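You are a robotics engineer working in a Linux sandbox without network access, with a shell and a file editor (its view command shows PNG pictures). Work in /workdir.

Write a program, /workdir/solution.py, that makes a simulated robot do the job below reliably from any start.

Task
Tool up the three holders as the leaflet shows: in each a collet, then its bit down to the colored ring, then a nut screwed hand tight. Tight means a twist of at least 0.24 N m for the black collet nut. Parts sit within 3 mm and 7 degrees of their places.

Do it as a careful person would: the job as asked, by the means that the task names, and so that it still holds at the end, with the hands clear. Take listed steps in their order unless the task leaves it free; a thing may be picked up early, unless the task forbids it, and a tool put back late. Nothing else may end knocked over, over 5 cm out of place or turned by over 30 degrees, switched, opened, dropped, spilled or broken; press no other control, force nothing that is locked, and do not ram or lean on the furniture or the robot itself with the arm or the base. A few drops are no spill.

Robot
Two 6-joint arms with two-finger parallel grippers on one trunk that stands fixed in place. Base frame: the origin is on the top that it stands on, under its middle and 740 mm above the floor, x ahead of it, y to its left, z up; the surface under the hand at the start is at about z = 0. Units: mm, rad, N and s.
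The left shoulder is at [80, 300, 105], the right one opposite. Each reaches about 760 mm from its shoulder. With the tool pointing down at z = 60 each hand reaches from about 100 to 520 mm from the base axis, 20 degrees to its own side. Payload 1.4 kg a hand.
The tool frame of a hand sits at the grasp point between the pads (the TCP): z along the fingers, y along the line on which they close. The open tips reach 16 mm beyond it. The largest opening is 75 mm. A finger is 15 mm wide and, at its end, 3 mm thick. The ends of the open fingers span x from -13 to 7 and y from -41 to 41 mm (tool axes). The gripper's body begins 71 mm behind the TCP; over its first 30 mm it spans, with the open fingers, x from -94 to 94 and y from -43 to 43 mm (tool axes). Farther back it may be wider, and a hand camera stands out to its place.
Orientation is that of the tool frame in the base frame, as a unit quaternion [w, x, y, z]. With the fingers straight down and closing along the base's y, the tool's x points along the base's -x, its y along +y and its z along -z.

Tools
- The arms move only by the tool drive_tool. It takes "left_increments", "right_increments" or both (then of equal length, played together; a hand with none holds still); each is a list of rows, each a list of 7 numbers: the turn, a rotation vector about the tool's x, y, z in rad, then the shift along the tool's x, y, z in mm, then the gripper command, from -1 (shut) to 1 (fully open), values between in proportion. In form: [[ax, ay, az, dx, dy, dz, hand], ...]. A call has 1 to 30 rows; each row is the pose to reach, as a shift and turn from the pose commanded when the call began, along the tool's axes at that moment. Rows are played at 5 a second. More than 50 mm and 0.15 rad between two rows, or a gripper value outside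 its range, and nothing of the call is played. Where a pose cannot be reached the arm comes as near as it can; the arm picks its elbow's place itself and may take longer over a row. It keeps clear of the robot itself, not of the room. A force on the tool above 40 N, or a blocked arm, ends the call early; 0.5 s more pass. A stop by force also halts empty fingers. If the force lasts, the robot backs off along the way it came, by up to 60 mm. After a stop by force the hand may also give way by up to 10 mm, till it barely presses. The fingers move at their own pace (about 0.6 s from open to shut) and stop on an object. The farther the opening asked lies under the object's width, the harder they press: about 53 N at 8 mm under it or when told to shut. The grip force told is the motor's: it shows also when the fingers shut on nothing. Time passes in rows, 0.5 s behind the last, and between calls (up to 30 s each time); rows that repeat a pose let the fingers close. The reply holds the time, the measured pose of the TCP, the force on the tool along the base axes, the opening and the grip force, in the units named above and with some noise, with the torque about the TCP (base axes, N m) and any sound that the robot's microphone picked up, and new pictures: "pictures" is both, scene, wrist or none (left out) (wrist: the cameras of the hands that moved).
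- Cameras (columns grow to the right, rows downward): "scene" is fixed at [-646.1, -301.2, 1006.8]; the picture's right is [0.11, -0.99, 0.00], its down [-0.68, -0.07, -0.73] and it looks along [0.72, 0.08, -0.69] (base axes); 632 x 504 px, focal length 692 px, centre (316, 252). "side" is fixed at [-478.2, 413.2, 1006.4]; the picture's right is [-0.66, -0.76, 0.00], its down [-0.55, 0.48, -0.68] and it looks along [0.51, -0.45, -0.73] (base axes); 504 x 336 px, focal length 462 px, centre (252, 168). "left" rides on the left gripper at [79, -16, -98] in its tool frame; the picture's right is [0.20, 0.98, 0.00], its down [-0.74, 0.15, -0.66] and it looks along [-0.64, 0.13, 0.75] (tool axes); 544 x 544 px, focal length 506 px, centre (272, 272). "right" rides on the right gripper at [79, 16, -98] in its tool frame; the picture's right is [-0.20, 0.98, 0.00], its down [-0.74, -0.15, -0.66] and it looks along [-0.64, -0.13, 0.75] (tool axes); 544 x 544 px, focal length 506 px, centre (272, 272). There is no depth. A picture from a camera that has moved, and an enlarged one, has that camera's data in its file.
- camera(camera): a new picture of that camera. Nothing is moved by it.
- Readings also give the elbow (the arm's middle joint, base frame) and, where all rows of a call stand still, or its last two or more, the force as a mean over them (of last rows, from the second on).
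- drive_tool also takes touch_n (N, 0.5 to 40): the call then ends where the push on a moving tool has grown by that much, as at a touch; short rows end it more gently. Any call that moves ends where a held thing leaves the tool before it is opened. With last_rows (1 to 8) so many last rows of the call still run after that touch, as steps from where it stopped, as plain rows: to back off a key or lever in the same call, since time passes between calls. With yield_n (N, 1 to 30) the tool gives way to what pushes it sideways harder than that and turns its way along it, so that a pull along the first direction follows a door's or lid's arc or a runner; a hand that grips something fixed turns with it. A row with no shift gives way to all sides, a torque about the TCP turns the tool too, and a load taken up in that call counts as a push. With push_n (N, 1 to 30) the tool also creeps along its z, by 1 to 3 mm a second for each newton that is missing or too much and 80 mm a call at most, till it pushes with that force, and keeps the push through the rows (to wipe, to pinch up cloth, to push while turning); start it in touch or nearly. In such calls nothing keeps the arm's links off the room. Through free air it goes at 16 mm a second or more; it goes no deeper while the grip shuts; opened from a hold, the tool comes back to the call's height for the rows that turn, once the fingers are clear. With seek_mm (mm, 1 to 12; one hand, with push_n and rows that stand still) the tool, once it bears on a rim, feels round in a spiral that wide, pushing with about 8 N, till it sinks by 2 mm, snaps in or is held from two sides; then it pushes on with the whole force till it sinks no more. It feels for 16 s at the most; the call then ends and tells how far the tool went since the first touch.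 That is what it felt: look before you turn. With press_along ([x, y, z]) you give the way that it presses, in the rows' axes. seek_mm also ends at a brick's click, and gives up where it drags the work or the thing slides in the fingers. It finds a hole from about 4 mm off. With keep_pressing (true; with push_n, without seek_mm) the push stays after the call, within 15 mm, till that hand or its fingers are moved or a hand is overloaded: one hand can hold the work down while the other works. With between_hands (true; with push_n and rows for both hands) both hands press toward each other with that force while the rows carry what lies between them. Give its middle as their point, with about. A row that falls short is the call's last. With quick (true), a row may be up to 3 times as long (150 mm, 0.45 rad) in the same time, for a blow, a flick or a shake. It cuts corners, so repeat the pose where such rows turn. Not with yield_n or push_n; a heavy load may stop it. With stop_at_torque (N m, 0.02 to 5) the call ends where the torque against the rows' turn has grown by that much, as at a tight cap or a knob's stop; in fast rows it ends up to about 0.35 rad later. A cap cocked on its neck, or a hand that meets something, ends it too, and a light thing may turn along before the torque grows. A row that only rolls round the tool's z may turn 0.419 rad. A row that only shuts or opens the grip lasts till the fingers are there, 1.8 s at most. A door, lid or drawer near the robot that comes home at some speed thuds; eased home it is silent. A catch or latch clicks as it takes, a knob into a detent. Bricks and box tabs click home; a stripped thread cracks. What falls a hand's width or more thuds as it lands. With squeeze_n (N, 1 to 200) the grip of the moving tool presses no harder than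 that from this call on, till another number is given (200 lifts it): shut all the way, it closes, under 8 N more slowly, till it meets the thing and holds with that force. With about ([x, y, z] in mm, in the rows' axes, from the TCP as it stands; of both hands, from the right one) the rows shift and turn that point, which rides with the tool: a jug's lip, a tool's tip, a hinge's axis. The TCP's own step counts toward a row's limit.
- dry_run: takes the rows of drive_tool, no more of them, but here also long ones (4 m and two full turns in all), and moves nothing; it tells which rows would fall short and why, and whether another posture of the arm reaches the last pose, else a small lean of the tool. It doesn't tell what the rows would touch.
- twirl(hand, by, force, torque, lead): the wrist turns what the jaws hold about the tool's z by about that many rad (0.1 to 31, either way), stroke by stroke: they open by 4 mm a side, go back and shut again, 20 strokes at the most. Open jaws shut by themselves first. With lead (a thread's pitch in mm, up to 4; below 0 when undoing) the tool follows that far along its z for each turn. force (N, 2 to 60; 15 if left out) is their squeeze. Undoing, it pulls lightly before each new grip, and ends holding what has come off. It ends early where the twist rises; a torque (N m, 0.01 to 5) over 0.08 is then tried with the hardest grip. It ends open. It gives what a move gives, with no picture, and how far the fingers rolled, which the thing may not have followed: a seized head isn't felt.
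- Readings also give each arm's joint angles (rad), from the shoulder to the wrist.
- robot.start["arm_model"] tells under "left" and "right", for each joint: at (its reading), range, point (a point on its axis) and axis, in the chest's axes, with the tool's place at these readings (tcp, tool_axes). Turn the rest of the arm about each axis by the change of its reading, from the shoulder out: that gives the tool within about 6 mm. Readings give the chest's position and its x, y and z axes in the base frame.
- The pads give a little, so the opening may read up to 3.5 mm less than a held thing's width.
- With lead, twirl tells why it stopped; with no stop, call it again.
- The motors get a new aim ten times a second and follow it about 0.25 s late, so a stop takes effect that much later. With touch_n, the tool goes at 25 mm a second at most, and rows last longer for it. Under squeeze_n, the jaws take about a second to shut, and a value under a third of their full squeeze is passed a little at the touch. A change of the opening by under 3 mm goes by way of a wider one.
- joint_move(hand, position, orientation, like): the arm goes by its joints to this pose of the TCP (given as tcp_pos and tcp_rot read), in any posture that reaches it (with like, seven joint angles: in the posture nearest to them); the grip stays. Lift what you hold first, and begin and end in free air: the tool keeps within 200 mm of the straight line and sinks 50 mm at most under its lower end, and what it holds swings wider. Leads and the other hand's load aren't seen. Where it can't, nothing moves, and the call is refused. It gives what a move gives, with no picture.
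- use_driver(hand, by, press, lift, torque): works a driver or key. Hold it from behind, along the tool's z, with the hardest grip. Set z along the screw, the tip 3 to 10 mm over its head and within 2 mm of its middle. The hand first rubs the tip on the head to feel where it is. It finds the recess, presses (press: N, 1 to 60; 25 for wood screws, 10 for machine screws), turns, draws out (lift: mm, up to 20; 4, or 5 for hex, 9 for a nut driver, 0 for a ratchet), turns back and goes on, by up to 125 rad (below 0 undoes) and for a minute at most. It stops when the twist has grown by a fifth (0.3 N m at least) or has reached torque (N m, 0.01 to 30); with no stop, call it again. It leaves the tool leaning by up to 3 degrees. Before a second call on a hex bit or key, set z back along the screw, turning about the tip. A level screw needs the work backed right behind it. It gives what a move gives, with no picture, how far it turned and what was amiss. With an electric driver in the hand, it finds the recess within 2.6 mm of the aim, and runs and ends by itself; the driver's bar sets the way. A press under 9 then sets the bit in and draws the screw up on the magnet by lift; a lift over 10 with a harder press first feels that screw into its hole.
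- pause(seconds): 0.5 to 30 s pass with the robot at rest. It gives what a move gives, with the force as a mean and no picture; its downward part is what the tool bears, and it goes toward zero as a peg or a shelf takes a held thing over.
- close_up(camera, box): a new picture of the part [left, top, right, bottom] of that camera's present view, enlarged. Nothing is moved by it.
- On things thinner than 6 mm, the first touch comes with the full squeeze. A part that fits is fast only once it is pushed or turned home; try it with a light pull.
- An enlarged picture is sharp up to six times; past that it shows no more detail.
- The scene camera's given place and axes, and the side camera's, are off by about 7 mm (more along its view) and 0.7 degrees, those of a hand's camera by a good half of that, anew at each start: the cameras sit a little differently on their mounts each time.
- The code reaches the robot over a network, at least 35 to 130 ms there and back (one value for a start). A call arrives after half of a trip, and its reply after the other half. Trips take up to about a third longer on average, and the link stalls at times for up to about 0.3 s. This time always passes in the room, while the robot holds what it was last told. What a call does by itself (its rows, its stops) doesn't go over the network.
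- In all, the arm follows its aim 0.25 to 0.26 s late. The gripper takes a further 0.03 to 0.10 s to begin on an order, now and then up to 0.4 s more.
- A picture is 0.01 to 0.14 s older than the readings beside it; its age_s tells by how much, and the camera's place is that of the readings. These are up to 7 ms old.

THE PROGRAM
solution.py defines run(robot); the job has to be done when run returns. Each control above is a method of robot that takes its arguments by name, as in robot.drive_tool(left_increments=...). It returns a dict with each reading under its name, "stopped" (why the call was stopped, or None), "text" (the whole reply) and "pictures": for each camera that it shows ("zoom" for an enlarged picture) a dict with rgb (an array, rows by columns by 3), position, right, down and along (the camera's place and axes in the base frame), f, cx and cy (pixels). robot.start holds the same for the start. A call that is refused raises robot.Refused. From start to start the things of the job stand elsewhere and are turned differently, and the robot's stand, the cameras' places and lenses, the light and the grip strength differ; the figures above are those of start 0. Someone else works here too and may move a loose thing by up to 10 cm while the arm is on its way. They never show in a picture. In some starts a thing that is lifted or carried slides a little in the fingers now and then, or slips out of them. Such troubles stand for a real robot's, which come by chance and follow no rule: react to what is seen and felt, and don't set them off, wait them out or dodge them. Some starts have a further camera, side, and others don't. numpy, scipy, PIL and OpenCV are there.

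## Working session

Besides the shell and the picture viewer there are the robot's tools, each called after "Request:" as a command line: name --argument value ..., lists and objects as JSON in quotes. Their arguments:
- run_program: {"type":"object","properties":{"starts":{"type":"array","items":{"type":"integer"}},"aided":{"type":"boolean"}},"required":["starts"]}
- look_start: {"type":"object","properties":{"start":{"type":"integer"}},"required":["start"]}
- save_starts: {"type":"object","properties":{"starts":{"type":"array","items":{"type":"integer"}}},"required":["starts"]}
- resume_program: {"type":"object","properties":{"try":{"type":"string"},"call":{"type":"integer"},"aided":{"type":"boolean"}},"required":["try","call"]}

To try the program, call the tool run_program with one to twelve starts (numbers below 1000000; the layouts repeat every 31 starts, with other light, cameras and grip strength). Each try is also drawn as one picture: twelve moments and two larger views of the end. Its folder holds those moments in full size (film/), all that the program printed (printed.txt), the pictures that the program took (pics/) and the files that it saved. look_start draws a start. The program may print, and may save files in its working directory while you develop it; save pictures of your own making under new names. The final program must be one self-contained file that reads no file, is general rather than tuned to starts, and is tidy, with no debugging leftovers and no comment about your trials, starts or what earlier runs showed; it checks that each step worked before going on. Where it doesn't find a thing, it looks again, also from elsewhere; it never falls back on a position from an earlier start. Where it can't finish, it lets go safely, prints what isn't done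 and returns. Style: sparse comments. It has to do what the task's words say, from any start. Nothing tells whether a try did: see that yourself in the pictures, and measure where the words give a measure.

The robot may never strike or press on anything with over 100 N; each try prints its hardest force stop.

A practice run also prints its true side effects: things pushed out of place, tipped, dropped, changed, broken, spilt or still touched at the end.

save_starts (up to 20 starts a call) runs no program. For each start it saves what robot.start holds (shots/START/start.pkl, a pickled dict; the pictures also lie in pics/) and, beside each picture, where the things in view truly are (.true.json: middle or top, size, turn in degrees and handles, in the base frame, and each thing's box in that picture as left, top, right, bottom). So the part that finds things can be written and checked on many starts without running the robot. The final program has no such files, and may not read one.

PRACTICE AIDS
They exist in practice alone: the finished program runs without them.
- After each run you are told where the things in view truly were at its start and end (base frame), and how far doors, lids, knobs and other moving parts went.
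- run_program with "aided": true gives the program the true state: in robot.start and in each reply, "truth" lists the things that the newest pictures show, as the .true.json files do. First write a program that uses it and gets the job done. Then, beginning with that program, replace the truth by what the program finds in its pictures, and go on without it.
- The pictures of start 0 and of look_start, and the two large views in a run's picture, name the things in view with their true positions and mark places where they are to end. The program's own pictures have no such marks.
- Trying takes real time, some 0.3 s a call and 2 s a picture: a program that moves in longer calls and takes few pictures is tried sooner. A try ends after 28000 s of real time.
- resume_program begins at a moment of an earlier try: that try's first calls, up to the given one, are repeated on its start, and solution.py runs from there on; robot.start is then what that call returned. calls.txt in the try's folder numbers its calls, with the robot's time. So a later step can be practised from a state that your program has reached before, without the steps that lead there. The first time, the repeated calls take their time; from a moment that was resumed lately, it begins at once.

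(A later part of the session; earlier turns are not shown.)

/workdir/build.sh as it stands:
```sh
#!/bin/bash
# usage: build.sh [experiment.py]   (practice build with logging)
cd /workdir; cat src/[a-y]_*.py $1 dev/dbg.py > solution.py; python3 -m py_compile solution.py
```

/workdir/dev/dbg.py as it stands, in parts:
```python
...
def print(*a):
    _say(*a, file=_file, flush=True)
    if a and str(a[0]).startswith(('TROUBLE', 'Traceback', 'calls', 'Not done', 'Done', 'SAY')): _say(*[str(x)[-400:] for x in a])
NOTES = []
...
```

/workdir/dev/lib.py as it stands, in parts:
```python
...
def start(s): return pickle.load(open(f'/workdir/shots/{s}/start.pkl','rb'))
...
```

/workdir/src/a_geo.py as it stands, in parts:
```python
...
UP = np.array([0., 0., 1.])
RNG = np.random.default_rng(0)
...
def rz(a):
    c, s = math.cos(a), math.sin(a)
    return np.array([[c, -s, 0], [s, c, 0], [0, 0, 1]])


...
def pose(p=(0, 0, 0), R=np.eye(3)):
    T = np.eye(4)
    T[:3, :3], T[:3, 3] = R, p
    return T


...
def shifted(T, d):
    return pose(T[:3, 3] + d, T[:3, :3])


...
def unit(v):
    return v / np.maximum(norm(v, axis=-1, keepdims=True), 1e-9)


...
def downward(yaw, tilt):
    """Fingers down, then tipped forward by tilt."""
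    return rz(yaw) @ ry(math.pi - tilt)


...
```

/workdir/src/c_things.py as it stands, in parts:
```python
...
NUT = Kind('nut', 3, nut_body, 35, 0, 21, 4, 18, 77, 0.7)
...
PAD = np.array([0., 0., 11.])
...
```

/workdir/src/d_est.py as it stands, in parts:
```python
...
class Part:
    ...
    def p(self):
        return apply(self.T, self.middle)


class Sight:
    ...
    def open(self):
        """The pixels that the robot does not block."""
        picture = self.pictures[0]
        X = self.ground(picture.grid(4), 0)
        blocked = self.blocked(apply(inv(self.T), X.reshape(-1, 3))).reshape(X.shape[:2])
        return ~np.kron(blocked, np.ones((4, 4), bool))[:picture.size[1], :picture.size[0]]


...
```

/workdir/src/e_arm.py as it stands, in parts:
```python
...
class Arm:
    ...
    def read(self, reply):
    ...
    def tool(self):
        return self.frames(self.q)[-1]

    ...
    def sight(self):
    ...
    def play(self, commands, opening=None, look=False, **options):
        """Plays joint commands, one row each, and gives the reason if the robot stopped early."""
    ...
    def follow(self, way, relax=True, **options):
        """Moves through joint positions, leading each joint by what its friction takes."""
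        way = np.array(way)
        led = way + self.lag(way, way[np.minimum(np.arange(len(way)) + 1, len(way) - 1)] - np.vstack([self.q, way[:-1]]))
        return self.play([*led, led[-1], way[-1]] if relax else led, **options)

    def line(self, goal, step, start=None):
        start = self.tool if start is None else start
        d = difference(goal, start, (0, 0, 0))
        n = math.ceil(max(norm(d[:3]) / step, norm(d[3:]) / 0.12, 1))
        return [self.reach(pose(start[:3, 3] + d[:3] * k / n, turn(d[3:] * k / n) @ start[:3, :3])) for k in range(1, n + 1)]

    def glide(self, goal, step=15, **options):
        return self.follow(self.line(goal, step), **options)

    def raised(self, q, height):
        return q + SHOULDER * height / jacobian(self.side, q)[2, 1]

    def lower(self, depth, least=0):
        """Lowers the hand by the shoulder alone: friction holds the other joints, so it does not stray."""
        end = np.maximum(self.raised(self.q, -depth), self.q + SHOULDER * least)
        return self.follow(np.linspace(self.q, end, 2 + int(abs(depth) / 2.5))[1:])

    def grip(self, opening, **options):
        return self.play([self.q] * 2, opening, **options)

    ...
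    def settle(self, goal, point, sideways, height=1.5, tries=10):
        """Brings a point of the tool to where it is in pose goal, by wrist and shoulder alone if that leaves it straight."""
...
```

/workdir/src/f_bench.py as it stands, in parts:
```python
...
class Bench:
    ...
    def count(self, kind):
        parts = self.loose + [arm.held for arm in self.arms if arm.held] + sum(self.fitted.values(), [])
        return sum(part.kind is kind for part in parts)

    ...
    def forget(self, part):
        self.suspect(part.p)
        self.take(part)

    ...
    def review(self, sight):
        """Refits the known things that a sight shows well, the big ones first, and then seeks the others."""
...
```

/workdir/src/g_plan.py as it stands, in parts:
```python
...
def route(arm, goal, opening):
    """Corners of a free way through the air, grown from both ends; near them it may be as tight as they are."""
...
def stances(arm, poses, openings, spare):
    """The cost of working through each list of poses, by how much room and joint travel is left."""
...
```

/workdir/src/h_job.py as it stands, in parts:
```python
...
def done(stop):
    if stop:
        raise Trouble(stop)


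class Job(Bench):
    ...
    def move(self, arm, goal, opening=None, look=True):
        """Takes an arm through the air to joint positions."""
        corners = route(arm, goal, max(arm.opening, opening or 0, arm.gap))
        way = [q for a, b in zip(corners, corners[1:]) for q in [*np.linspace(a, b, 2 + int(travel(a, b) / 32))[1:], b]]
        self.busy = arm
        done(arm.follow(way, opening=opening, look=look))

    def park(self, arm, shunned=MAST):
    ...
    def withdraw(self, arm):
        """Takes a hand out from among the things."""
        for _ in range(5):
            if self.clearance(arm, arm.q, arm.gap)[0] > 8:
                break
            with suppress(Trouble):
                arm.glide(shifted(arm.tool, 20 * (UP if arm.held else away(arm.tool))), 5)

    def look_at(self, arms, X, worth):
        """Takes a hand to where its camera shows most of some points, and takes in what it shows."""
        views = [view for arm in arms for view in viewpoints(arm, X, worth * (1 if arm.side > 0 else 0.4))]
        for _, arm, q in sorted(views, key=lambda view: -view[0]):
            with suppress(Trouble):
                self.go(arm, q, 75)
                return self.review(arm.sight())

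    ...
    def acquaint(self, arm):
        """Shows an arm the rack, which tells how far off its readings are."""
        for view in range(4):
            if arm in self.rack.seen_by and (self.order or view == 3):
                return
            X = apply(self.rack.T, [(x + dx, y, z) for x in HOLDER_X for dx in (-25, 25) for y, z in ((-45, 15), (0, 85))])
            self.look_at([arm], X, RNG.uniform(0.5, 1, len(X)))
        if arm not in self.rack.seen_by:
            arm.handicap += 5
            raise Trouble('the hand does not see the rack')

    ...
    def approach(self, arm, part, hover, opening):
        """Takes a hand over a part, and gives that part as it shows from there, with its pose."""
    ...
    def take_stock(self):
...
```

View /workdir/runs/018_start8/film.png

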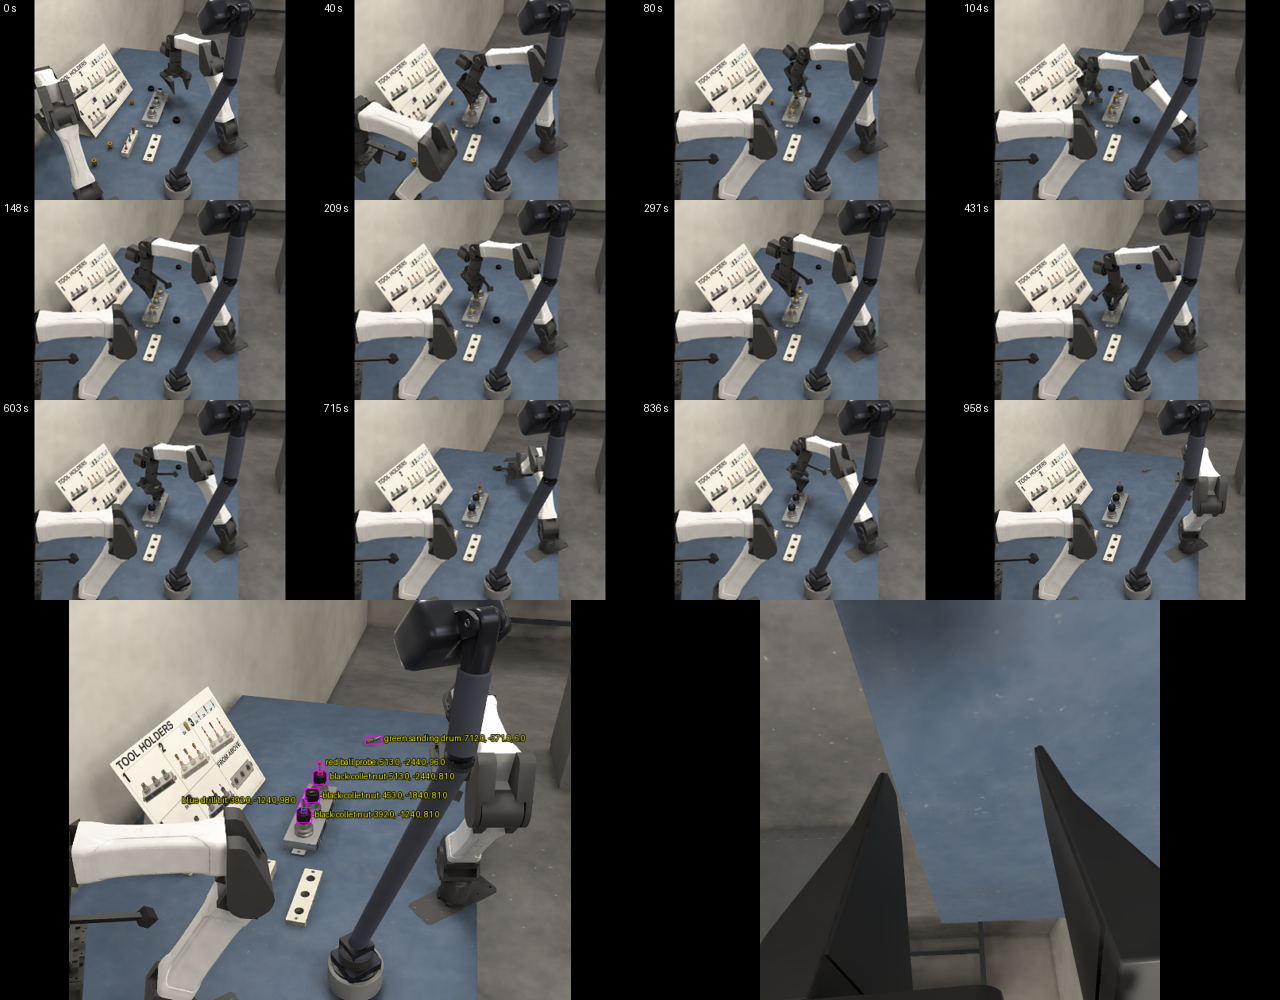

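```bash
cd /workdir; f() { grep -v "fit#" runs/018_start$1/log.txt | cut -c1-170; }; f 8 | awk '/PLAN green/,/PLAN red/' | head -40; echo; f 8 | grep -n -E "PLAN|TROUBLE|DRAG|pressed|dragged|heights|turns"; echo; f 18 | awk '/PLAN green/,/PLAN red/' | head -40;  f 18 | grep -n -E "PLAN|TROUBLE|DRAG|pressed|dragged|heights|turns"
```

```text
PLAN green bit 0 1.293444017616403 [328.57   6.62  32.9 ] right [  16. -180.   12.] None
> pick call 114 t 166
      glide 116 [323.47  11.58  71.75] err [-3.34 -2.32 -5.66] F [-0.4 -1.6 -1.8] gap 31.4
      glide 117 [327.87   9.01  57.03] err [-0.26 -1.57 -1.46] F [-1.2  0.  -0.3] gap 31.4
      settle True 1 [-0.3  -1.64 -1.45] -> [-0.34 -0.82 -1.43]
      settle True 3 [-1.2   0.35  2.01] -> [0.57 0.32 0.63]
      glide 125 [320.05  14.58 114.53] err [-0.25 -0.04  0.37] F [-1.  -0.9 -0.4] gap 10.6
> insert call 125 t 188
      in hand [ 1.75 -0.07 12.26] axis [-0.25  0.01 -0.97]
      glide 128 [ 447.02 -182.33  134.37] err [-1.74  0.17 -1.08] F [-2.2 -0.3 -0.3] gap 10.6
      settle True 1 [-1.83  0.03 -1.09] -> [ 0.22  0.23 -0.84]
      in hand [ 1.84 -0.02 12.19] axis [-0.25  0.   -0.97]
      settle True 2 [ 0.1   1.65 -1.12] -> [-0.42 -0.15 -0.51]
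      in hand [ 1.83 -0.01 12.21] axis [-0.26  0.   -0.97]
      settle True 6 [-0.17 -0.85 -0.14] -> [-0.01  0.01 -0.5 ]
      gate 112.8 [ -0.83  -0.14 108.62] [3.8 1.2 3. ]
      glide 143 [ 446.71 -183.03  104.46] err [-0.41 -0.35  3.78] F [1.9 0.7 2.3] gap 10.6
      seat 88.5 [-0.21 -0.57 89.29] [1.9 0.7 2.3]
> release call 143 t 209
      glide 145 [ 440.3  -184.19  152.76] err [ 1.23  0.81 -0.1 ] F [1.4 0.1 1.2] gap 25.6
> survey call 145 t 212
heights [np.float64(88.58379944663534)] 86.5 90.0
PLAN red bit 85 1.2341829263036665 [257.95  77.6   34.15] right [16.  0.  0.] None

5:PLAN collet -85 0.15837662763631405 [323.13 124.05  15.5 ] right [24. 60. 24.] None
25:heights [np.float64(57.53757923763796)] 55.5 59.0
26:PLAN collet 0 0.32414635319376583 [266.63 215.17  15.5 ] right [31. 60. 12.] None
30:TROUBLE the collet is not where it was
32:PLAN collet 0 0.544674303857163 [321.36 201.06  15.5 ] right [31. 48.  0.] None
51:heights [np.float64(57.48454608776571)] 55.5 59.0
52:PLAN collet 85 0.33006015762806856 [ 557.88 -102.77   15.5 ] right [24.  0.  0.] None
71:heights [np.float64(57.71497716044598)] 55.5 59.0
72:PLAN blue bit -85 0.2881180582836299 [293.76  42.52  36.15] right [  8. -72.  24.] None
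91:heights [np.float64(88.62333679038261)] 86.5 90.0
92:PLAN green bit 0 1.293444017616403 [328.57   6.62  32.9 ] right [  16. -180.   12.] None
113:heights [np.float64(88.58379944663534)] 86.5 90.0
114:PLAN red bit 85 1.2341829263036665 [257.95  77.6   34.15] right [16.  0.  0.] None
135:heights [np.float64(88.66565833872583)] 86.5 90.0
136:PLAN nut -85 0.006740306193869707 [ 319.98 -220.36   10.5 ] right [ 8.  0. 24.] None
159:heights [np.float64(76.92451342990233)] 68.7 80.5
182:turns 3.8787024577412654
185:heights [np.float64(70.7890011667675)] 68.7 72.2
186:PLAN nut 0 0.608341474691214 [ 628.13 -259.29   10.5 ] right [31. 36. 12.] None
209:heights [np.float64(76.87617784187361)] 68.7 80.5
236:turns 3.9964185192773938
239:heights [np.float64(70.71323060634603)] 68.7 72.2
240:PLAN nut 85 inf [ 732.79 -542.06   10.5 ] right [   0. -180. -180.] None
242:DRAG 2.3082645135676683 [ 732.79 -542.06   10.5 ]
243:TROUBLE a pose is out of reach
245:PLAN nut 85 inf [ 757.26 -542.98   10.5 ] right [   0. -180. -180.] None
247:DRAG 3.1478269161182943 [ 757.26 -542.98   10.5 ]
250:   pressed [0.15 1.16 1.23] [-12.8   6.6   0. ]
251:   dragged [ -0.25   0.67 -14.61] [-0.6  0.7 -0.2]
253:PLAN nut 85 inf [ 745.41 -538.98   10.5 ] right [   0. -180. -180.] None
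255:DRAG 2.725841786587326 [ 745.41 -538.98   10.5 ]
258:   pressed [-0.74 -1.58 -0.71] [-10.9   5.5   0.4]
259:   dragged [ -1.73   1.7  -13.55] [ 1.3 -0.2 -0.9]
261:PLAN nut 85 inf [ 739.73 -536.04   10.5 ] right [   0. -180. -180.] None
263:DRAG 2.5670590183408124 [ 739.73 -536.04   10.5 ]
266:   pressed [-0.55 -0.14 -0.44] [-4.2  1.8  0.5]
267:   dragged [ -1.53   1.64 -15.39] [ 2.2 -1.  -0.3]
269:PLAN nut 85 inf [ 705.26 -520.32   10.5 ] right [   0. -180. -180.] None
271:DRAG 1.7839798121162835 [ 705.26 -520.32   10.5 ]
274:   pressed [-1.19  0.54 -0.12] [-0.5  0.1  0.9]
275:   dragged [ -0.03   0.07 -13.6 ] [ 1.8 -1.  -0.2]
277:PLAN nut 85 2.8382772694340415 [ 693.03 -514.53   10.5 ] right [ 47. -24.  12.] None
300:heights [np.float64(76.97348328283323)] 68.7 80.5
329:turns 3.9702655062319043
332:heights [np.float64(70.6272260060213)] 68.7 72.2

PLAN green bit 0 1.650767935085714 [297.66  39.4   32.9 ] right [16. 12. 24.] None
> pick call 111 t 179
      glide 113 [291.96  42.95  72.36] err [-0.96 -2.25 -2.45] F [0.4 1.4 0.4] gap 31.7
      glide 114 [296.69  42.5   57.14] err [-0.72 -0.56 -3.32] F [2.5 2.9 1.8] gap 31.7
      settle True 1 [-0.81 -0.66 -3.33] -> [-1.08 -0.24 -0.36]
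      settle True 3 [-0.78  0.09  2.44] -> [-0.54  0.01  0.26]
      glide 122 [287.73  46.39 114.48] err [1.39 3.03 1.77] F [1.1 2.7 1.1] gap 10.9
> insert call 122 t 200
      in hand [ 1.23  0.22 11.59] axis [-0.26  0.01 -0.97]
      glide 125 [ 415.97 -152.36  133.53] err [-0.68  0.58 -0.43] F [-0.3  0.5  0.2] gap 10.9
      settle True 4 [-0.66  0.52 -0.43] -> [-0.38  0.   -0.5 ]
      in hand [ 1.36  0.25 11.44] axis [-0.26  0.   -0.97]
      settle True 2 [-0.73 -0.14  0.33] -> [ 0.36 -0.07  0.47]
      gate 112.8 [ -0.13  -0.23 105.87] [ 0.9 -0.3  0.1]
      glide 135 [ 416.32 -152.19  102.95] err [-0.14 -0.13  4.48] F [1.2 0.2 3.1] gap 10.9
      seat 88.5 [ 0.04 -0.18 89.98] [1.2 0.2 3.1]
> release call 135 t 218
      glide 137 [ 410.65 -154.83  152.12] err [ 1.58  1.09 -2.95] F [-1.7 -0.3 -2.4] gap 25.7
> survey call 137 t 221
heights [np.float64(88.6473221601747)] 86.5 90.0
PLAN red bit 85 1.1850642292089213 [226.87 110.01  34.15] right [  16. -180.   12.] None
6:PLAN collet -85 0.006071143790021051 [ 279.88 -213.75   15.5 ] right [ 8. 24. 36.] None
9:TROUBLE the collet is not where it was
12:PLAN collet -85 0.10507843863042969 [ 215.55 -244.1    15.5 ] right [ 8.  0. 12.] None
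31:heights [np.float64(57.7634044402312)] 55.5 59.0
32:PLAN collet 0 0.06474236267828971 [453.45 -27.29  15.5 ] right [16. 12. 24.] None
51:heights [np.float64(57.580171953696436)] 55.5 59.0
52:PLAN collet 85 0.044066661050654155 [415.03  17.53  15.5 ] right [16. 36. 12.] None
71:heights [np.float64(57.59959685073345)] 55.5 59.0
72:PLAN blue bit -85 0.2482924556936201 [262.55  74.88  36.15] right [ 16. 168.  36.] None
94:heights [np.float64(89.08893255513071)] 86.5 90.0
95:PLAN green bit 0 1.650767935085714 [297.66  39.4   32.9 ] right [16. 12. 24.] None
114:heights [np.float64(88.6473221601747)] 86.5 90.0
115:PLAN red bit 85 1.1850642292089213 [226.87 110.01  34.15] right [  16. -180.   12.] None
136:heights [np.float64(88.63527174208947)] 86.5 90.0
137:PLAN nut -85 0.004910216719519618 [ 490.31 -373.98   10.5 ] right [  8. -12.  36.] None
160:heights [np.float64(77.02766098856513)] 68.7 80.5
184:turns 3.870069714340082
187:heights [np.float64(70.80125911706374)] 68.7 72.2
188:PLAN nut 0 0.16582138436568877 [ 328.06 -187.76   10.5 ] right [24. 12. 24.] None
211:heights [np.float64(76.90493668300898)] 68.7 80.5
236:turns 4.01635583577968
239:heights [np.float64(70.79072268743793)] 68.7 72.2
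240:PLAN nut 85 inf [ 723.55 -487.35   10.5 ] right [   0. -180. -180.] None
242:DRAG 1.8720688878304854 [ 723.55 -487.35   10.5 ]
245:   pressed [ 2.53 -0.64 11.69] [-8.1  1.1  2.1]
246:   dragged [10.94 -3.45  9.99] [ 1.7 -1.3  1.7]
248:PLAN nut 85 0.7512303299139704 [ 670.57 -466.93   10.5 ] right [ 42. -12.  12.] None
271:heights [np.float64(76.9853265631646)] 68.7 80.5
301:turns 3.985615961139756
304:heights [np.float64(70.75327054675412)] 68.7 72.2
```

```bash
cd /workdir; for s in 8 18; do grep -v "fit#" runs/018_start$s/log.txt | cut -c1-170 | sed -n '237,250p'; done; for s in 0 6 27; do grep -v "fit#" runs/018_start$s/log.txt | cut -c1-200 | grep -B4 -A1 TROUBLE | grep -v "^  *>" | head -24; echo; done
```

```text
      glide 348 [ 444.45 -182.42  134.44] err [0.62 0.17 1.37] F [-3.4 -1.2 -2.7] gap 53.4
  > survey call 348 t 671
heights [np.float64(70.71323060634603)] 68.7 72.2
PLAN nut 85 inf [ 732.79 -542.06   10.5 ] right [   0. -180. -180.] None
> drag call 349 t 671
DRAG 2.3082645135676683 [ 732.79 -542.06   10.5 ]
TROUBLE a pose is out of reach
> recover call 350 t 678
PLAN nut 85 inf [ 757.26 -542.98   10.5 ] right [   0. -180. -180.] None
> drag call 351 t 679
DRAG 3.1478269161182943 [ 757.26 -542.98   10.5 ]
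      glide 353 [ 755.11 -543.39   40.91] err [1.38 1.57 0.51] F [ 2.3 -0.8 -0.3] gap 0.0
      settle True 1 [1.38 1.58 0.51] -> [ 0.26 -0.04 -0.79]
   pressed [0.15 1.16 1.23] [-12.8   6.6   0. ]
      glide 311 [ 415.99 -149.13  136.58] err [1.07 0.11 1.01] F [-1.1 -0.9 -0.3] gap 54.5
  > survey call 311 t 649
heights [np.float64(70.79072268743793)] 68.7 72.2
PLAN nut 85 inf [ 723.55 -487.35   10.5 ] right [   0. -180. -180.] None
> drag call 312 t 649
DRAG 1.8720688878304854 [ 723.55 -487.35   10.5 ]
      glide 315 [ 725.18 -488.95   44.34] err [ 0.31 -0.31  3.39] F [-3.5  1.1 -0.7] gap 10.6
      settle True 0 [ 0.34 -0.35  3.43] -> [ 0.34 -0.35  3.43]
   pressed [ 2.53 -0.64 11.69] [-8.1  1.1  2.1]
   dragged [10.94 -3.45  9.99] [ 1.7 -1.3  1.7]
      glide 318 [ 639.06 -464.64   79.34] err [-0.64 -0.67 -1.61] F [ 0.3 -0.7 -0.9] gap 74.9
PLAN nut 85 0.7512303299139704 [ 670.57 -466.93   10.5 ] right [ 42. -12.  12.] None
> pick call 318 t 671
      glide 320 [ 653.04 -464.59   46.09] err [-1.53  0.21  0.65] F [ 1.7 -0.7  0.5] gap 62.0
heights [np.float64(70.88887941117788)] 68.7 72.2
PLAN nut 85 0.13891277805103602 [ 156.67 -236.16   10.5 ] right [  8. -12.  24.] None
> pick call 297 t 658
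  !! 298 drive_tool ["right hand out of reach, approached as far as the arm can: row 15 (row 15: the arm would meet the robot's body; short by 5.0 mm and 0.017 rad)"]
TROUBLE the arm fell short
> recover call 298 t 664
--
> pick call 303 t 672
      glide 305 [ 153.42 -235.05   48.88] err [-1.67 -1.24 -0.3 ] F [-1.4 -0.9 -0.4] gap 49.0
  !! 306 drive_tool ["right hand out of reach, approached as far as the arm can: row 1 (row 1: the arm would meet the robot's body; short by 4.0 mm and 0.017 rad)"]
      glide 306 [ 164.7  -230.52   35.3 ] err [-11.72  -5.04  12.8 ] F [3.1 0.7 1.3] gap 49.0
TROUBLE the arm fell short
> recover call 306 t 677
--
      glide 318 [ 161.47 -223.31   48.07] err [-1.19 -0.   -2.99] F [-0.7 -0.4  0.4] gap 61.9
  !! 319 drive_tool ['left hand out of reach, approached as far as the arm can: row 2 (row 2: the arm would meet the other arm; short by 5.0 mm and 0.017 rad)']
      glide 319 [ 158.46 -232.41   33.25] err [-0.06  4.26  4.23] F [ 1.7 -0.5  3.5] gap 61.9
TROUBLE the arm fell short
> recover call 319 t 710

      glide 43 [70.27 36.06 49.77] err [-0.4   2.62 -0.95] F [ 0.7 -1.3  0.6] gap 53.0
  !! 44 drive_tool ["left hand out of reach, approached as far as the arm can: row 1 (row 1: the arm would meet the robot's body; short by 6.0 mm and 0.017 rad)"]
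      settle True 1 [-0.4   2.73 -0.98] -> [ 0.22  0.79 -0.84]
  !! 46 drive_tool ["left hand out of reach, approached as far as the arm can: row 1 (row 1: the arm would meet the robot's body; short by 7.0 mm and 0.035 rad)"]
TROUBLE the arm fell short
> recover call 46 t 74

PLAN nut 85 inf [ 775.45 -315.96   10.5 ] right [   0. -180. -180.] None
> drag call 347 t 656
DRAG 2.276307065595616 [ 775.45 -315.96   10.5 ]
  !! 348 drive_tool stopped in row 9 (right hand): the arm was blocked; the commanded pose is now the measured one
TROUBLE stopped in row 9 (right hand): the arm was blocked; the commanded pose is now the measured one
> recover call 348 t 660
```

```bash
cd /workdir; python3 - <<'E'
def sub(f,a,b,n=1):
    s=open(f).read(); assert s.count(a)==n,(f,a,s.count(a)); open(f,'w').write(s.replace(a,b))
sub('src/h_job.py','''        """Takes an arm through the air to joint positions."""
        corners = route(arm, goal, max(arm.opening, opening or 0, arm.gap))
''','''        """Takes an arm through the air to joint positions; the fingers open as it starts, but close only at its end."""
        opening = arm.opening if opening is None else opening
        wide = max(arm.opening, opening)
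        corners = route(arm, goal, max(wide, arm.gap))
''')
sub('src/h_job.py','''        done(arm.follow(way, opening=opening, look=look))
''','''        done(arm.follow(way, opening=wide, look=look and wide == opening))
        if wide > opening:
            done(arm.grip(opening, look=look))
''')
E
cat > dev/x9.py <<'E'

def run(robot):
    job = Job(robot); job.take_stock(); arm = job.arms[0]
    def far(): return max((p for p in job.loose if p.kind is NUT), key=lambda p: norm(p.p - arm.foot))
    def true():
        r = robot.camera(camera='right')
        T = [np.array(t['centre'], float) for t in r['truth'] if 'nut' in t['name']]
        return max(T, key=lambda p: norm(p - arm.foot))
    seed = int(abs(robot.start['right_force'][0] * 10 + robot.start['right_force'][1] * 70 + robot.start['right_force'][2] * 130))
    variants = [(3, 10, 1.57), (3, 22, -1.57), (12, 22, 1.57), (-3, 22, 1.57), (3, 10, -1.57), (3, 22, 1.57), (12, 22, -1.57), (-3, 10, -1.57)]
    for k in range(5):
        aim, press, roll = variants[(seed + k) % 8]
        try:
            part = far()
            def stance():
                out = unit((part.p - arm.foot) * (1, 1, 0)); options = []
                for tilt in np.radians(range(45, 73, 3)):
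                    R = downward(math.atan2(out[1], out[0]), tilt) @ rz(roll)
                    G = pose(part.p * (1, 1, 2) + UP * 3 + out * aim - R @ (0, 0, 16), R)
                    options.append((tilt, [shifted(G, 40 * UP - 15 * out), G, shifted(G, -40 * out)]))
                costs = stances(arm, [p for _, p in options], (0,), [part.body])
                return min(((c + 3 * t, t, p) for c, (t, p) in zip(costs, options)), key=lambda s: s[0])
            cost, tilt, poses = stance()
            if cost == math.inf: print('SAY none', aim, roll); continue
            part, T = job.approach(arm, part, poses[0], 0)
            cost, tilt, (hover, start, end) = stance()
            before = true()
            done(arm.glide(shifted(start, 10 * UP), 6)); arm.settle(shifted(start, 10 * UP), PAD, 1.5, 4)
            done(arm.lower((arm.tool - start)[2, 3] + press)); e0 = arm.tool[:3, 3] - start[:3, 3]; arm.robot.camera(camera='right')
            job.forget(part)
            done(arm.follow(arm.line(shifted(end, -press * UP), 4, shifted(start, -press * UP)), look=True)); e1 = arm.tool[:3, 3] - end[:3, 3]
            done(arm.glide(shifted(end, 45 * UP), 10)); done(arm.grip(75, look=True)); job.review(arm.sight())
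            after = true()
            print('SAY', aim, press, roll, 'tilt %.0f r %.0f' % (math.degrees(tilt), norm((before - arm.foot)[:2])), 'moved %.0f' % norm(after - before), 'z %.0f' % after[2], 'dz %.0f %.0f' % (e0[2], e1[2]))
        except Trouble as t:
            print('SAY', t); job.withdraw(arm)
E
sed -i 's/_say(\*\[str(x)\[-400:\] for x in a\])/_say(*[str(x)[-400:] for x in a])/' dev/dbg.py; ./build.sh dev/x9.py
```

```text
(no output)
```

Request:
run_program --starts '[8,12,27]' --aided true

```text
start 8: the program ran to its end; ended at 112 s after 73 calls; force stops 0; side effects: none; picture: runs/019_start8/film.png
truly, at the start (base frame, mm): spring collet middle [325.0, 123.0, 16.0], turned 78.0 degrees; spring collet middle [563.0, -103.0, 16.0], turned -84.0 degrees; spring collet middle [269.0, 215.0, 16.0], turned -154.0 degrees; blue drill bit middle [297.0, 42.0, 36.0], turned -45.0 degrees; green sanding drum middle [332.0, 7.0, 33.0], turned -45.0 degrees; red ball probe middle [262.0, 78.0, 34.0], turned -45.0 degrees; black collet nut middle [324.0, -221.0, 11.0], turned 44.0 degrees; black collet nut middle [762.0, -541.0, 11.0], turned 108.0 degrees; black collet nut middle [634.0, -260.0, 11.0], turned -31.0 degrees; tooling leaflet middle [626.0, 52.0, 133.0], turned -51.0 degrees
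truly, at the end (base frame, mm): spring collet middle [325.0, 123.0, 16.0], turned 78.0 degrees; spring collet middle [563.0, -103.0, 16.0], turned -84.0 degrees; spring collet middle [269.0, 215.0, 16.0], turned -154.0 degrees; blue drill bit middle [297.0, 42.0, 36.0], turned -45.0 degrees; green sanding drum middle [332.0, 7.0, 33.0], turned -45.0 degrees; red ball probe middle [262.0, 78.0, 34.0], turned -45.0 degrees; black collet nut middle [324.0, -221.0, 11.0], turned 44.0 degrees; black collet nut middle [728.0, -533.0, 11.0], turned 98.0 degrees; black collet nut middle [634.0, -260.0, 11.0], turned -31.0 degrees; tooling leaflet middle [626.0, 52.0, 133.0], turned -51.0 degrees
SAY -3 22 1.57 tilt 60 r 742 moved 13 z 11 dz -3 -19
SAY 3 10 -1.57 tilt 57 r 729 moved 4 z 11 dz -2 -14
SAY 3 22 1.57 tilt 54 r 725 moved 9 z 11 dz -2 -7
SAY 12 22 -1.57 tilt 54 r 716 moved 1 z 11 dz -2 -11
SAY -3 10 -1.57 tilt 51 r 715 moved 7 z 11 dz -2 -12
calls 73 time 112.2

start 12: the program ran to its end; ended at 131 s after 74 calls; force stops 0; side effects: none; picture: runs/019_start12/film.png
truly, at the start (base frame, mm): spring collet middle [64.0, 69.0, 16.0], turned -9.0 degrees; spring collet middle [283.0, 260.0, 16.0], turned 152.0 degrees; spring collet middle [252.0, 141.0, 16.0], turned 175.0 degrees; blue drill bit middle [230.0, 90.0, 36.0], turned 0.0 degrees; green sanding drum middle [280.0, 90.0, 33.0], turned 0.0 degrees; red ball probe middle [180.0, 90.0, 34.0], turned 0.0 degrees; black collet nut middle [398.0, -80.0, 11.0], turned 9.0 degrees; black collet nut middle [557.0, -75.0, 11.0], turned -88.0 degrees; black collet nut middle [758.0, -110.0, 11.0], turned -53.0 degrees; tooling leaflet middle [554.0, 256.0, 133.0], turned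 18.0 degrees
truly, at the end (base frame, mm): spring collet middle [64.0, 69.0, 16.0], turned -9.0 degrees; spring collet middle [283.0, 260.0, 16.0], turned 152.0 degrees; spring collet middle [252.0, 141.0, 16.0], turned 175.0 degrees; blue drill bit middle [230.0, 90.0, 36.0], turned 0.0 degrees; green sanding drum middle [280.0, 90.0, 33.0], turned 0.0 degrees; red ball probe middle [180.0, 90.0, 34.0], turned 0.0 degrees; black collet nut middle [398.0, -80.0, 11.0], turned 9.0 degrees; black collet nut middle [557.0, -75.0, 11.0], turned -88.0 degrees; black collet nut middle [734.0, -116.0, 11.0], turned -52.0 degrees; tooling leaflet middle [554.0, 256.0, 133.0], turned 18.0 degrees
SAY -3 10 -1.57 tilt 57 r 723 moved 4 z 11 dz -1 -14
SAY 3 10 1.57 tilt 57 r 719 moved 8 z 11 dz -2 -12
SAY 3 22 -1.57 tilt 54 r 711 moved 10 z 11 dz -3 -8
SAY 12 22 1.57 tilt 54 r 702 moved 3 z 11 dz -1 -2
SAY -3 22 1.57 tilt 48 r 699 moved 0 z 11 dz -1 -21
calls 74 time 130.8

start 27: the program ran to its end; ended at 110 s after 73 calls; force stops 0; side effects: none; picture: runs/019_start27/film.png
truly, at the start (base frame, mm): spring collet middle [256.0, 212.0, 16.0], turned -113.0 degrees; spring collet middle [179.0, 52.0, 16.0], turned -115.0 degrees; spring collet middle [336.0, -293.0, 16.0], turned 137.0 degrees; blue drill bit middle [297.0, 42.0, 36.0], turned -45.0 degrees; green sanding drum middle [332.0, 7.0, 33.0], turned -45.0 degrees; red ball probe middle [262.0, 78.0, 34.0], turned -45.0 degrees; black collet nut middle [652.0, -407.0, 11.0], turned -58.0 degrees; black collet nut middle [774.0, -319.0, 11.0], turned -58.0 degrees; black collet nut middle [414.0, -408.0, 11.0], turned 4.0 degrees; tooling leaflet middle [665.0, -12.0, 133.0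], turned -32.0 degrees
truly, at the end (base frame, mm): spring collet middle [256.0, 212.0, 16.0], turned -113.0 degrees; spring collet middle [179.0, 52.0, 16.0], turned -115.0 degrees; spring collet middle [336.0, -293.0, 16.0], turned 137.0 degrees; blue drill bit middle [297.0, 42.0, 36.0], turned -45.0 degrees; green sanding drum middle [332.0, 7.0, 33.0], turned -45.0 degrees; red ball probe middle [262.0, 78.0, 34.0], turned -45.0 degrees; black collet nut middle [652.0, -407.0, 11.0], turned -58.0 degrees; black collet nut middle [687.0, -313.0, 11.0], turned -68.0 degrees; black collet nut middle [414.0, -408.0, 11.0], turned 4.0 degrees; tooling leaflet middle [665.0, -12.0, 133.0], turned -32.0 degrees
SAY 12 22 -1.57 tilt 54 r 714 moved 10 z 11 dz -2 -3
SAY -3 10 -1.57 tilt 48 r 704 moved 0 z 11 dz -1 -17
SAY 3 10 1.57 tilt 48 r 704 moved 23 z 11 dz -1 -1
SAY 3 22 -1.57 tilt 45 r 681 moved 24 z 11 dz -2 -4
SAY 12 22 1.57 tilt 45 r 657 moved 30 z 11 dz -2 -3
calls 73 time 110.1
```

```bash
cd /workdir; for s in 12 27; do grep -E "DRAG|pressed|dragged" runs/018_start$s/log.txt | cut -c1-120; done; python3 - <<'E'
s=open('dev/x9.py').read()
import re
s=re.sub(r"variants = .*","variants = [(24, 14, 0), (2, 14, 0), (24, 14, 1), (24, 24, 0), (2, 7, 0), (24, 14, 0), (24, 24, 1), (2, 24, 0)]",s)
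s=s.replace("for tilt in np.radians(range(45, 73, 3)):","for tilt, rr in itertools.product(np.radians(range(45, 76, 2)), (1.57, -1.57) if roll else np.arange(-1, 1.01, 0.1)):")
s=s.replace("@ rz(roll)","@ rz(rr)").replace("options.append((tilt, [shifted(G, 40 * UP - 15 * out), G, shifted(G, -40 * out)]))","options.append((tilt + 0.2 * abs(rr) * (not roll), [shifted(G, 40 * UP - 15 * out), G, shifted(G, -40 * out), shifted(G, -6 * UP)]))")
s=s.replace("cost, tilt, (hover, start, end) = stance()","cost, tilt, (hover, start, end, _) = stance(); tilt = math.acos(-start[2, 2]); rr = math.asin(start[2, 1] / math.sin(tilt))")
s=s.replace("c + 3 * t, t, p","0.1 * c + 5 * t, t, p").replace("aim, press, roll, 'tilt","aim, press, round(rr, 1), 'tilt").replace("range(5)","range(4)")
open('dev/x9.py','w').write(s)
E
./build.sh dev/x9.py
```

```text
DRAG 2.7175666403920684 [ 753.16 -108.37   10.5 ]
   pressed [-0.27  0.42 -0.94] [-6.1 -1.9  0.5]
   dragged [  0.71  -0.7  -12.1 ] [ 2.7  0.3 -0.1]
DRAG 2.559662597752557 [ 749.85 -113.14   10.5 ]
   pressed [-1.74  0.59 -0.33] [-3.6 -0.3  1.5]
   dragged [ -0.16   0.34 -12.62] [ 1.1 -0.9 -1.1]
DRAG 2.4112423335256676 [ 745.68 -113.65   10.5 ]
   pressed [-0.26  0.11 -0.24] [1.1 1.7 1.1]
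   dragged [ -0.22  -0.02 -13.47] [-0.1 -0.2 -0.1]
DRAG 2.2036660680814437 [ 737.63 -116.5    10.5 ]
   pressed [ 1.    1.55 -0.91] [-2.7 -0.5  0.2]
   dragged [ -0.35   0.62 -12.83] [-1.4 -1.1 -0.7]
DRAG 2.0316210073541896 [ 727.93 -120.58   10.5 ]
   pressed [ 1.39  1.91 -1.11] [-5.6 -1.4  0.4]
   dragged [ -0.58   0.31 -12.43] [ 0.1 -0.8 -0.5]
DRAG 2.276307065595616 [ 775.45 -315.96   10.5 ]
DRAG 2.276307065595616 [ 775.45 -315.96   10.5 ]
   pressed [-0.5  -1.58 -0.38] [-2.1  0.6  1.4]
   dragged [ -1.73  -0.77 -15.31] [-0.5  0.2  0.3]
DRAG 2.0378230314095425 [ 763.97 -317.1    10.5 ]
   pressed [-0.54  0.76 -0.27] [-11.3   1.   -0.7]
   dragged [ -0.     0.7  -15.15] [ 2.9  0.  -0.6]
DRAG 2.0114665693185048 [ 762.29 -317.27   10.5 ]
   pressed [-0.27  0.07 -0.04] [-9.9  1.6  0. ]
   dragged [  0.14  -0.14 -13.85] [ 2.1 -0.8 -0.9]
DRAG 2.007599940943865 [ 762.   -315.65   10.5 ]
   pressed [ 0.46  0.35 -0.23] [-7.9  1.3  0.6]
   dragged [ -0.1   -0.65 -14.62] [ 1.9 -0.1 -1.2]
DRAG 1.8323595824066463 [ 750.13 -314.46   10.5 ]
   pressed [-1.46  1.22  0.34] [-11.5   2.   -1.2]
   dragged [ -1.11  -0.54 -14.7 ] [2.4 0.1 0. ]
```

Request:
run_program --starts '[8,12,39]' --aided true

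```text
start 8: the program ran to its end; ended at 68 s after 51 calls; force stops 0; side effects: none; picture: runs/020_start8/film.png
truly, at the start (base frame, mm): spring collet middle [325.0, 123.0, 16.0], turned 78.0 degrees; spring collet middle [563.0, -103.0, 16.0], turned -84.0 degrees; spring collet middle [269.0, 215.0, 16.0], turned -154.0 degrees; blue drill bit middle [297.0, 42.0, 36.0], turned -45.0 degrees; green sanding drum middle [332.0, 7.0, 33.0], turned -45.0 degrees; red ball probe middle [262.0, 78.0, 34.0], turned -45.0 degrees; black collet nut middle [324.0, -221.0, 11.0], turned 44.0 degrees; black collet nut middle [762.0, -541.0, 11.0], turned 108.0 degrees; black collet nut middle [634.0, -260.0, 11.0], turned -31.0 degrees; tooling leaflet middle [626.0, 52.0, 133.0], turned -51.0 degrees
truly, at the end (base frame, mm): spring collet middle [325.0, 123.0, 16.0], turned 78.0 degrees; spring collet middle [563.0, -103.0, 16.0], turned -84.0 degrees; spring collet middle [269.0, 215.0, 16.0], turned -154.0 degrees; blue drill bit middle [297.0, 42.0, 36.0], turned -45.0 degrees; green sanding drum middle [332.0, 7.0, 33.0], turned -45.0 degrees; red ball probe middle [262.0, 78.0, 34.0], turned -45.0 degrees; black collet nut middle [324.0, -221.0, 11.0], turned 44.0 degrees; black collet nut middle [752.0, -536.0, 11.0], turned 110.0 degrees; black collet nut middle [634.0, -260.0, 11.0], turned -31.0 degrees; tooling leaflet middle [626.0, 52.0, 133.0], turned -51.0 degrees
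SAY the nut lies otherwise than it seemed to
SAY a pose is out of reach
SAY 24 14 1.0 tilt 69 r 742 moved 12 z 11 dz -0 -1
SAY 24 24 -1.6 tilt 59 r 730 moved 1 z 11 dz -3 -2
calls 51 time 68.2

start 12: the program ran to its end; ended at 72 s after 41 calls; force stops 0; side effects: none; picture: runs/020_start12/film.png
truly, at the start (base frame, mm): spring collet middle [64.0, 69.0, 16.0], turned -9.0 degrees; spring collet middle [283.0, 260.0, 16.0], turned 152.0 degrees; spring collet middle [252.0, 141.0, 16.0], turned 175.0 degrees; blue drill bit middle [230.0, 90.0, 36.0], turned 0.0 degrees; green sanding drum middle [280.0, 90.0, 33.0], turned 0.0 degrees; red ball probe middle [180.0, 90.0, 34.0], turned 0.0 degrees; black collet nut middle [398.0, -80.0, 11.0], turned 9.0 degrees; black collet nut middle [557.0, -75.0, 11.0], turned -88.0 degrees; black collet nut middle [758.0, -110.0, 11.0], turned -53.0 degrees; tooling leaflet middle [554.0, 256.0, 133.0], turned 18.0 degrees
truly, at the end (base frame, mm): spring collet middle [64.0, 69.0, 16.0], turned -9.0 degrees; spring collet middle [283.0, 260.0, 16.0], turned 152.0 degrees; spring collet middle [252.0, 141.0, 16.0], turned 175.0 degrees; blue drill bit middle [230.0, 90.0, 36.0], turned 0.0 degrees; green sanding drum middle [280.0, 90.0, 33.0], turned 0.0 degrees; red ball probe middle [180.0, 90.0, 34.0], turned 0.0 degrees; black collet nut middle [398.0, -80.0, 11.0], turned 9.0 degrees; black collet nut middle [557.0, -75.0, 11.0], turned -88.0 degrees; black collet nut middle [729.0, -120.0, 11.0], turned -53.0 degrees; tooling leaflet middle [554.0, 256.0, 133.0], turned 18.0 degrees
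SAY a pose is out of reach
SAY 24 14 1.0 tilt 67 r 723 moved 12 z 11 dz -1 -1
SAY 2 14 -1.0 tilt 55 r 711 moved 18 z 11 dz -2 1
SAY a pose is out of reach
calls 41 time 71.7

start 39: the program ran to its end; ended at 47 s after 27 calls; force stops 0; side effects: none; picture: runs/020_start39/film.png
truly, at the start (base frame, mm): spring collet middle [325.0, 123.0, 16.0], turned 78.0 degrees; spring collet middle [563.0, -103.0, 16.0], turned -84.0 degrees; spring collet middle [269.0, 215.0, 16.0], turned -154.0 degrees; blue drill bit middle [297.0, 42.0, 36.0], turned -45.0 degrees; green sanding drum middle [332.0, 7.0, 33.0], turned -45.0 degrees; red ball probe middle [262.0, 78.0, 34.0], turned -45.0 degrees; black collet nut middle [324.0, -221.0, 11.0], turned 44.0 degrees; black collet nut middle [762.0, -541.0, 11.0], turned 108.0 degrees; black collet nut middle [634.0, -260.0, 11.0], turned -31.0 degrees; tooling leaflet middle [626.0, 52.0, 133.0], turned -51.0 degrees
truly, at the end (base frame, mm): spring collet middle [325.0, 123.0, 16.0], turned 78.0 degrees; spring collet middle [563.0, -103.0, 16.0], turned -84.0 degrees; spring collet middle [269.0, 215.0, 16.0], turned -154.0 degrees; blue drill bit middle [297.0, 42.0, 36.0], turned -45.0 degrees; green sanding drum middle [332.0, 7.0, 33.0], turned -45.0 degrees; red ball probe middle [262.0, 78.0, 34.0], turned -45.0 degrees; black collet nut middle [324.0, -221.0, 11.0], turned 44.0 degrees; black collet nut middle [770.0, -556.0, 11.0], turned 109.0 degrees; black collet nut middle [634.0, -260.0, 11.0], turned -31.0 degrees; tooling leaflet middle [626.0, 52.0, 133.0], turned -51.0 degrees
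SAY the nut lies otherwise than it seemed to
SAY 24 24 -1.6 tilt 69 r 753 moved 2 z 11 dz -4 -3
SAY a pose is out of reach
SAY none 24 0
calls 27 time 47.1
```

```bash
cd /workdir; python3 - <<'E'
s=open('dev/x9.py').read()
import re
s=re.sub(r"variants = .*","variants = [(11, 45, 1), (11, 80, 1), (2, 45, 1), (2, 80, 1)] * 2",s)
s=s.replace("    for k in range(4):","    p = far().p; job.look_at([arm], p + RNG.normal(size=(30, 3)) * (25, 25, 0), np.ones(30))\n    for k in range(4):")
s=s.replace("done(arm.lower((arm.tool - start)[2, 3] + press));","done(arm.lower((arm.tool - start)[2, 3] + 8)); done(arm.play([arm.raised(arm.q, -press)] * 3)); F0 = arm.force;")
s=s.replace("done(arm.follow(arm.line(shifted(end, -press * UP), 4, shifted(start, -press * UP)), look=True));","done(arm.follow([arm.raised(q, -press) for q in arm.line(end, 4, start)], look=True));")
s=s.replace("'dz %.0f %.0f' % (e0[2], e1[2])","'e', e0.round(), e1.round(), F0.round(), arm.reply['stopped']")
s=s.replace("0.1 * c + 5 * t","0.6 * c + 3 * t")
open('dev/x9.py','w').write(s)
E
./build.sh dev/x9.py
```

```text
(no output)
```

Request:
run_program --starts '[8,12]' --aided true

```text
start 8: the program ran to its end; ended at 80 s after 58 calls; force stops 0; side effects: none; picture: runs/021_start8/film.png
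truly, at the start (base frame, mm): spring collet middle [325.0, 123.0, 16.0], turned 78.0 degrees; spring collet middle [563.0, -103.0, 16.0], turned -84.0 degrees; spring collet middle [269.0, 215.0, 16.0], turned -154.0 degrees; blue drill bit middle [297.0, 42.0, 36.0], turned -45.0 degrees; green sanding drum middle [332.0, 7.0, 33.0], turned -45.0 degrees; red ball probe middle [262.0, 78.0, 34.0], turned -45.0 degrees; black collet nut middle [324.0, -221.0, 11.0], turned 44.0 degrees; black collet nut middle [762.0, -541.0, 11.0], turned 108.0 degrees; black collet nut middle [634.0, -260.0, 11.0], turned -31.0 degrees; tooling leaflet middle [626.0, 52.0, 133.0], turned -51.0 degrees
truly, at the end (base frame, mm): spring collet middle [325.0, 123.0, 16.0], turned 78.0 degrees; spring collet middle [563.0, -103.0, 16.0], turned -84.0 degrees; spring collet middle [269.0, 215.0, 16.0], turned -154.0 degrees; blue drill bit middle [297.0, 42.0, 36.0], turned -45.0 degrees; green sanding drum middle [332.0, 7.0, 33.0], turned -45.0 degrees; red ball probe middle [262.0, 78.0, 34.0], turned -45.0 degrees; black collet nut middle [324.0, -221.0, 11.0], turned 44.0 degrees; black collet nut middle [729.0, -527.0, 11.0], turned 103.0 degrees; black collet nut middle [634.0, -260.0, 11.0], turned -31.0 degrees; tooling leaflet middle [626.0, 52.0, 133.0], turned -51.0 degrees
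SAY a pose is out of reach
SAY 11 45 1.6 tilt 61 r 742 moved 15 z 11 e [ 1. -1. -2.] [ 8. -4. -5.] [-2.  1.  4.] None
SAY 11 80 1.6 tilt 57 r 727 moved 21 z 11 e [10. -6. -6.] [16. -6. -6.] [-9.  4.  6.] None
SAY 2 45 1.6 tilt 47 r 706 moved 0 z 11 e [ 2. -4. -3.] [  8.  -1. -23.] [-8.  4.  4.] None
calls 58 time 79.2

start 12: the program ran to its end; ended at 101 s after 58 calls; force stops 0; side effects: none; picture: runs/021_start12/film.png
truly, at the start (base frame, mm): spring collet middle [64.0, 69.0, 16.0], turned -9.0 degrees; spring collet middle [283.0, 260.0, 16.0], turned 152.0 degrees; spring collet middle [252.0, 141.0, 16.0], turned 175.0 degrees; blue drill bit middle [230.0, 90.0, 36.0], turned 0.0 degrees; green sanding drum middle [280.0, 90.0, 33.0], turned 0.0 degrees; red ball probe middle [180.0, 90.0, 34.0], turned 0.0 degrees; black collet nut middle [398.0, -80.0, 11.0], turned 9.0 degrees; black collet nut middle [557.0, -75.0, 11.0], turned -88.0 degrees; black collet nut middle [758.0, -110.0, 11.0], turned -53.0 degrees; tooling leaflet middle [554.0, 256.0, 133.0], turned 18.0 degrees
truly, at the end (base frame, mm): spring collet middle [64.0, 69.0, 16.0], turned -9.0 degrees; spring collet middle [283.0, 260.0, 16.0], turned 152.0 degrees; spring collet middle [252.0, 141.0, 16.0], turned 175.0 degrees; blue drill bit middle [230.0, 90.0, 36.0], turned 0.0 degrees; green sanding drum middle [280.0, 90.0, 33.0], turned 0.0 degrees; red ball probe middle [180.0, 90.0, 34.0], turned 0.0 degrees; black collet nut middle [370.0, -101.0, 11.0], turned 10.0 degrees; black collet nut middle [521.0, -92.0, 11.0], turned -87.0 degrees; black collet nut middle [739.0, -115.0, 11.0], turned -47.0 degrees; tooling leaflet middle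 [554.0, 256.0, 133.0], turned 18.0 degrees
SAY stopped in row 14 (right hand): the arm was blocked (hand on something outside); the commanded pose is now the measured one
SAY 11 45 -1.6 tilt 45 r 704 moved 0 z 11 e [10.  4. -4.] [19.  9. -4.] [-5. -2.  6.] None
SAY stopped in row 12 (right hand): the arm was blocked (hand on something outside); the commanded pose is now the measured one
SAY 2 45 -1.6 tilt 45 r 704 moved 0 z 11 e [16. 11. -4.] [20. 13. -4.] [-2. -2.  8.] None
calls 58 time 99.9
```

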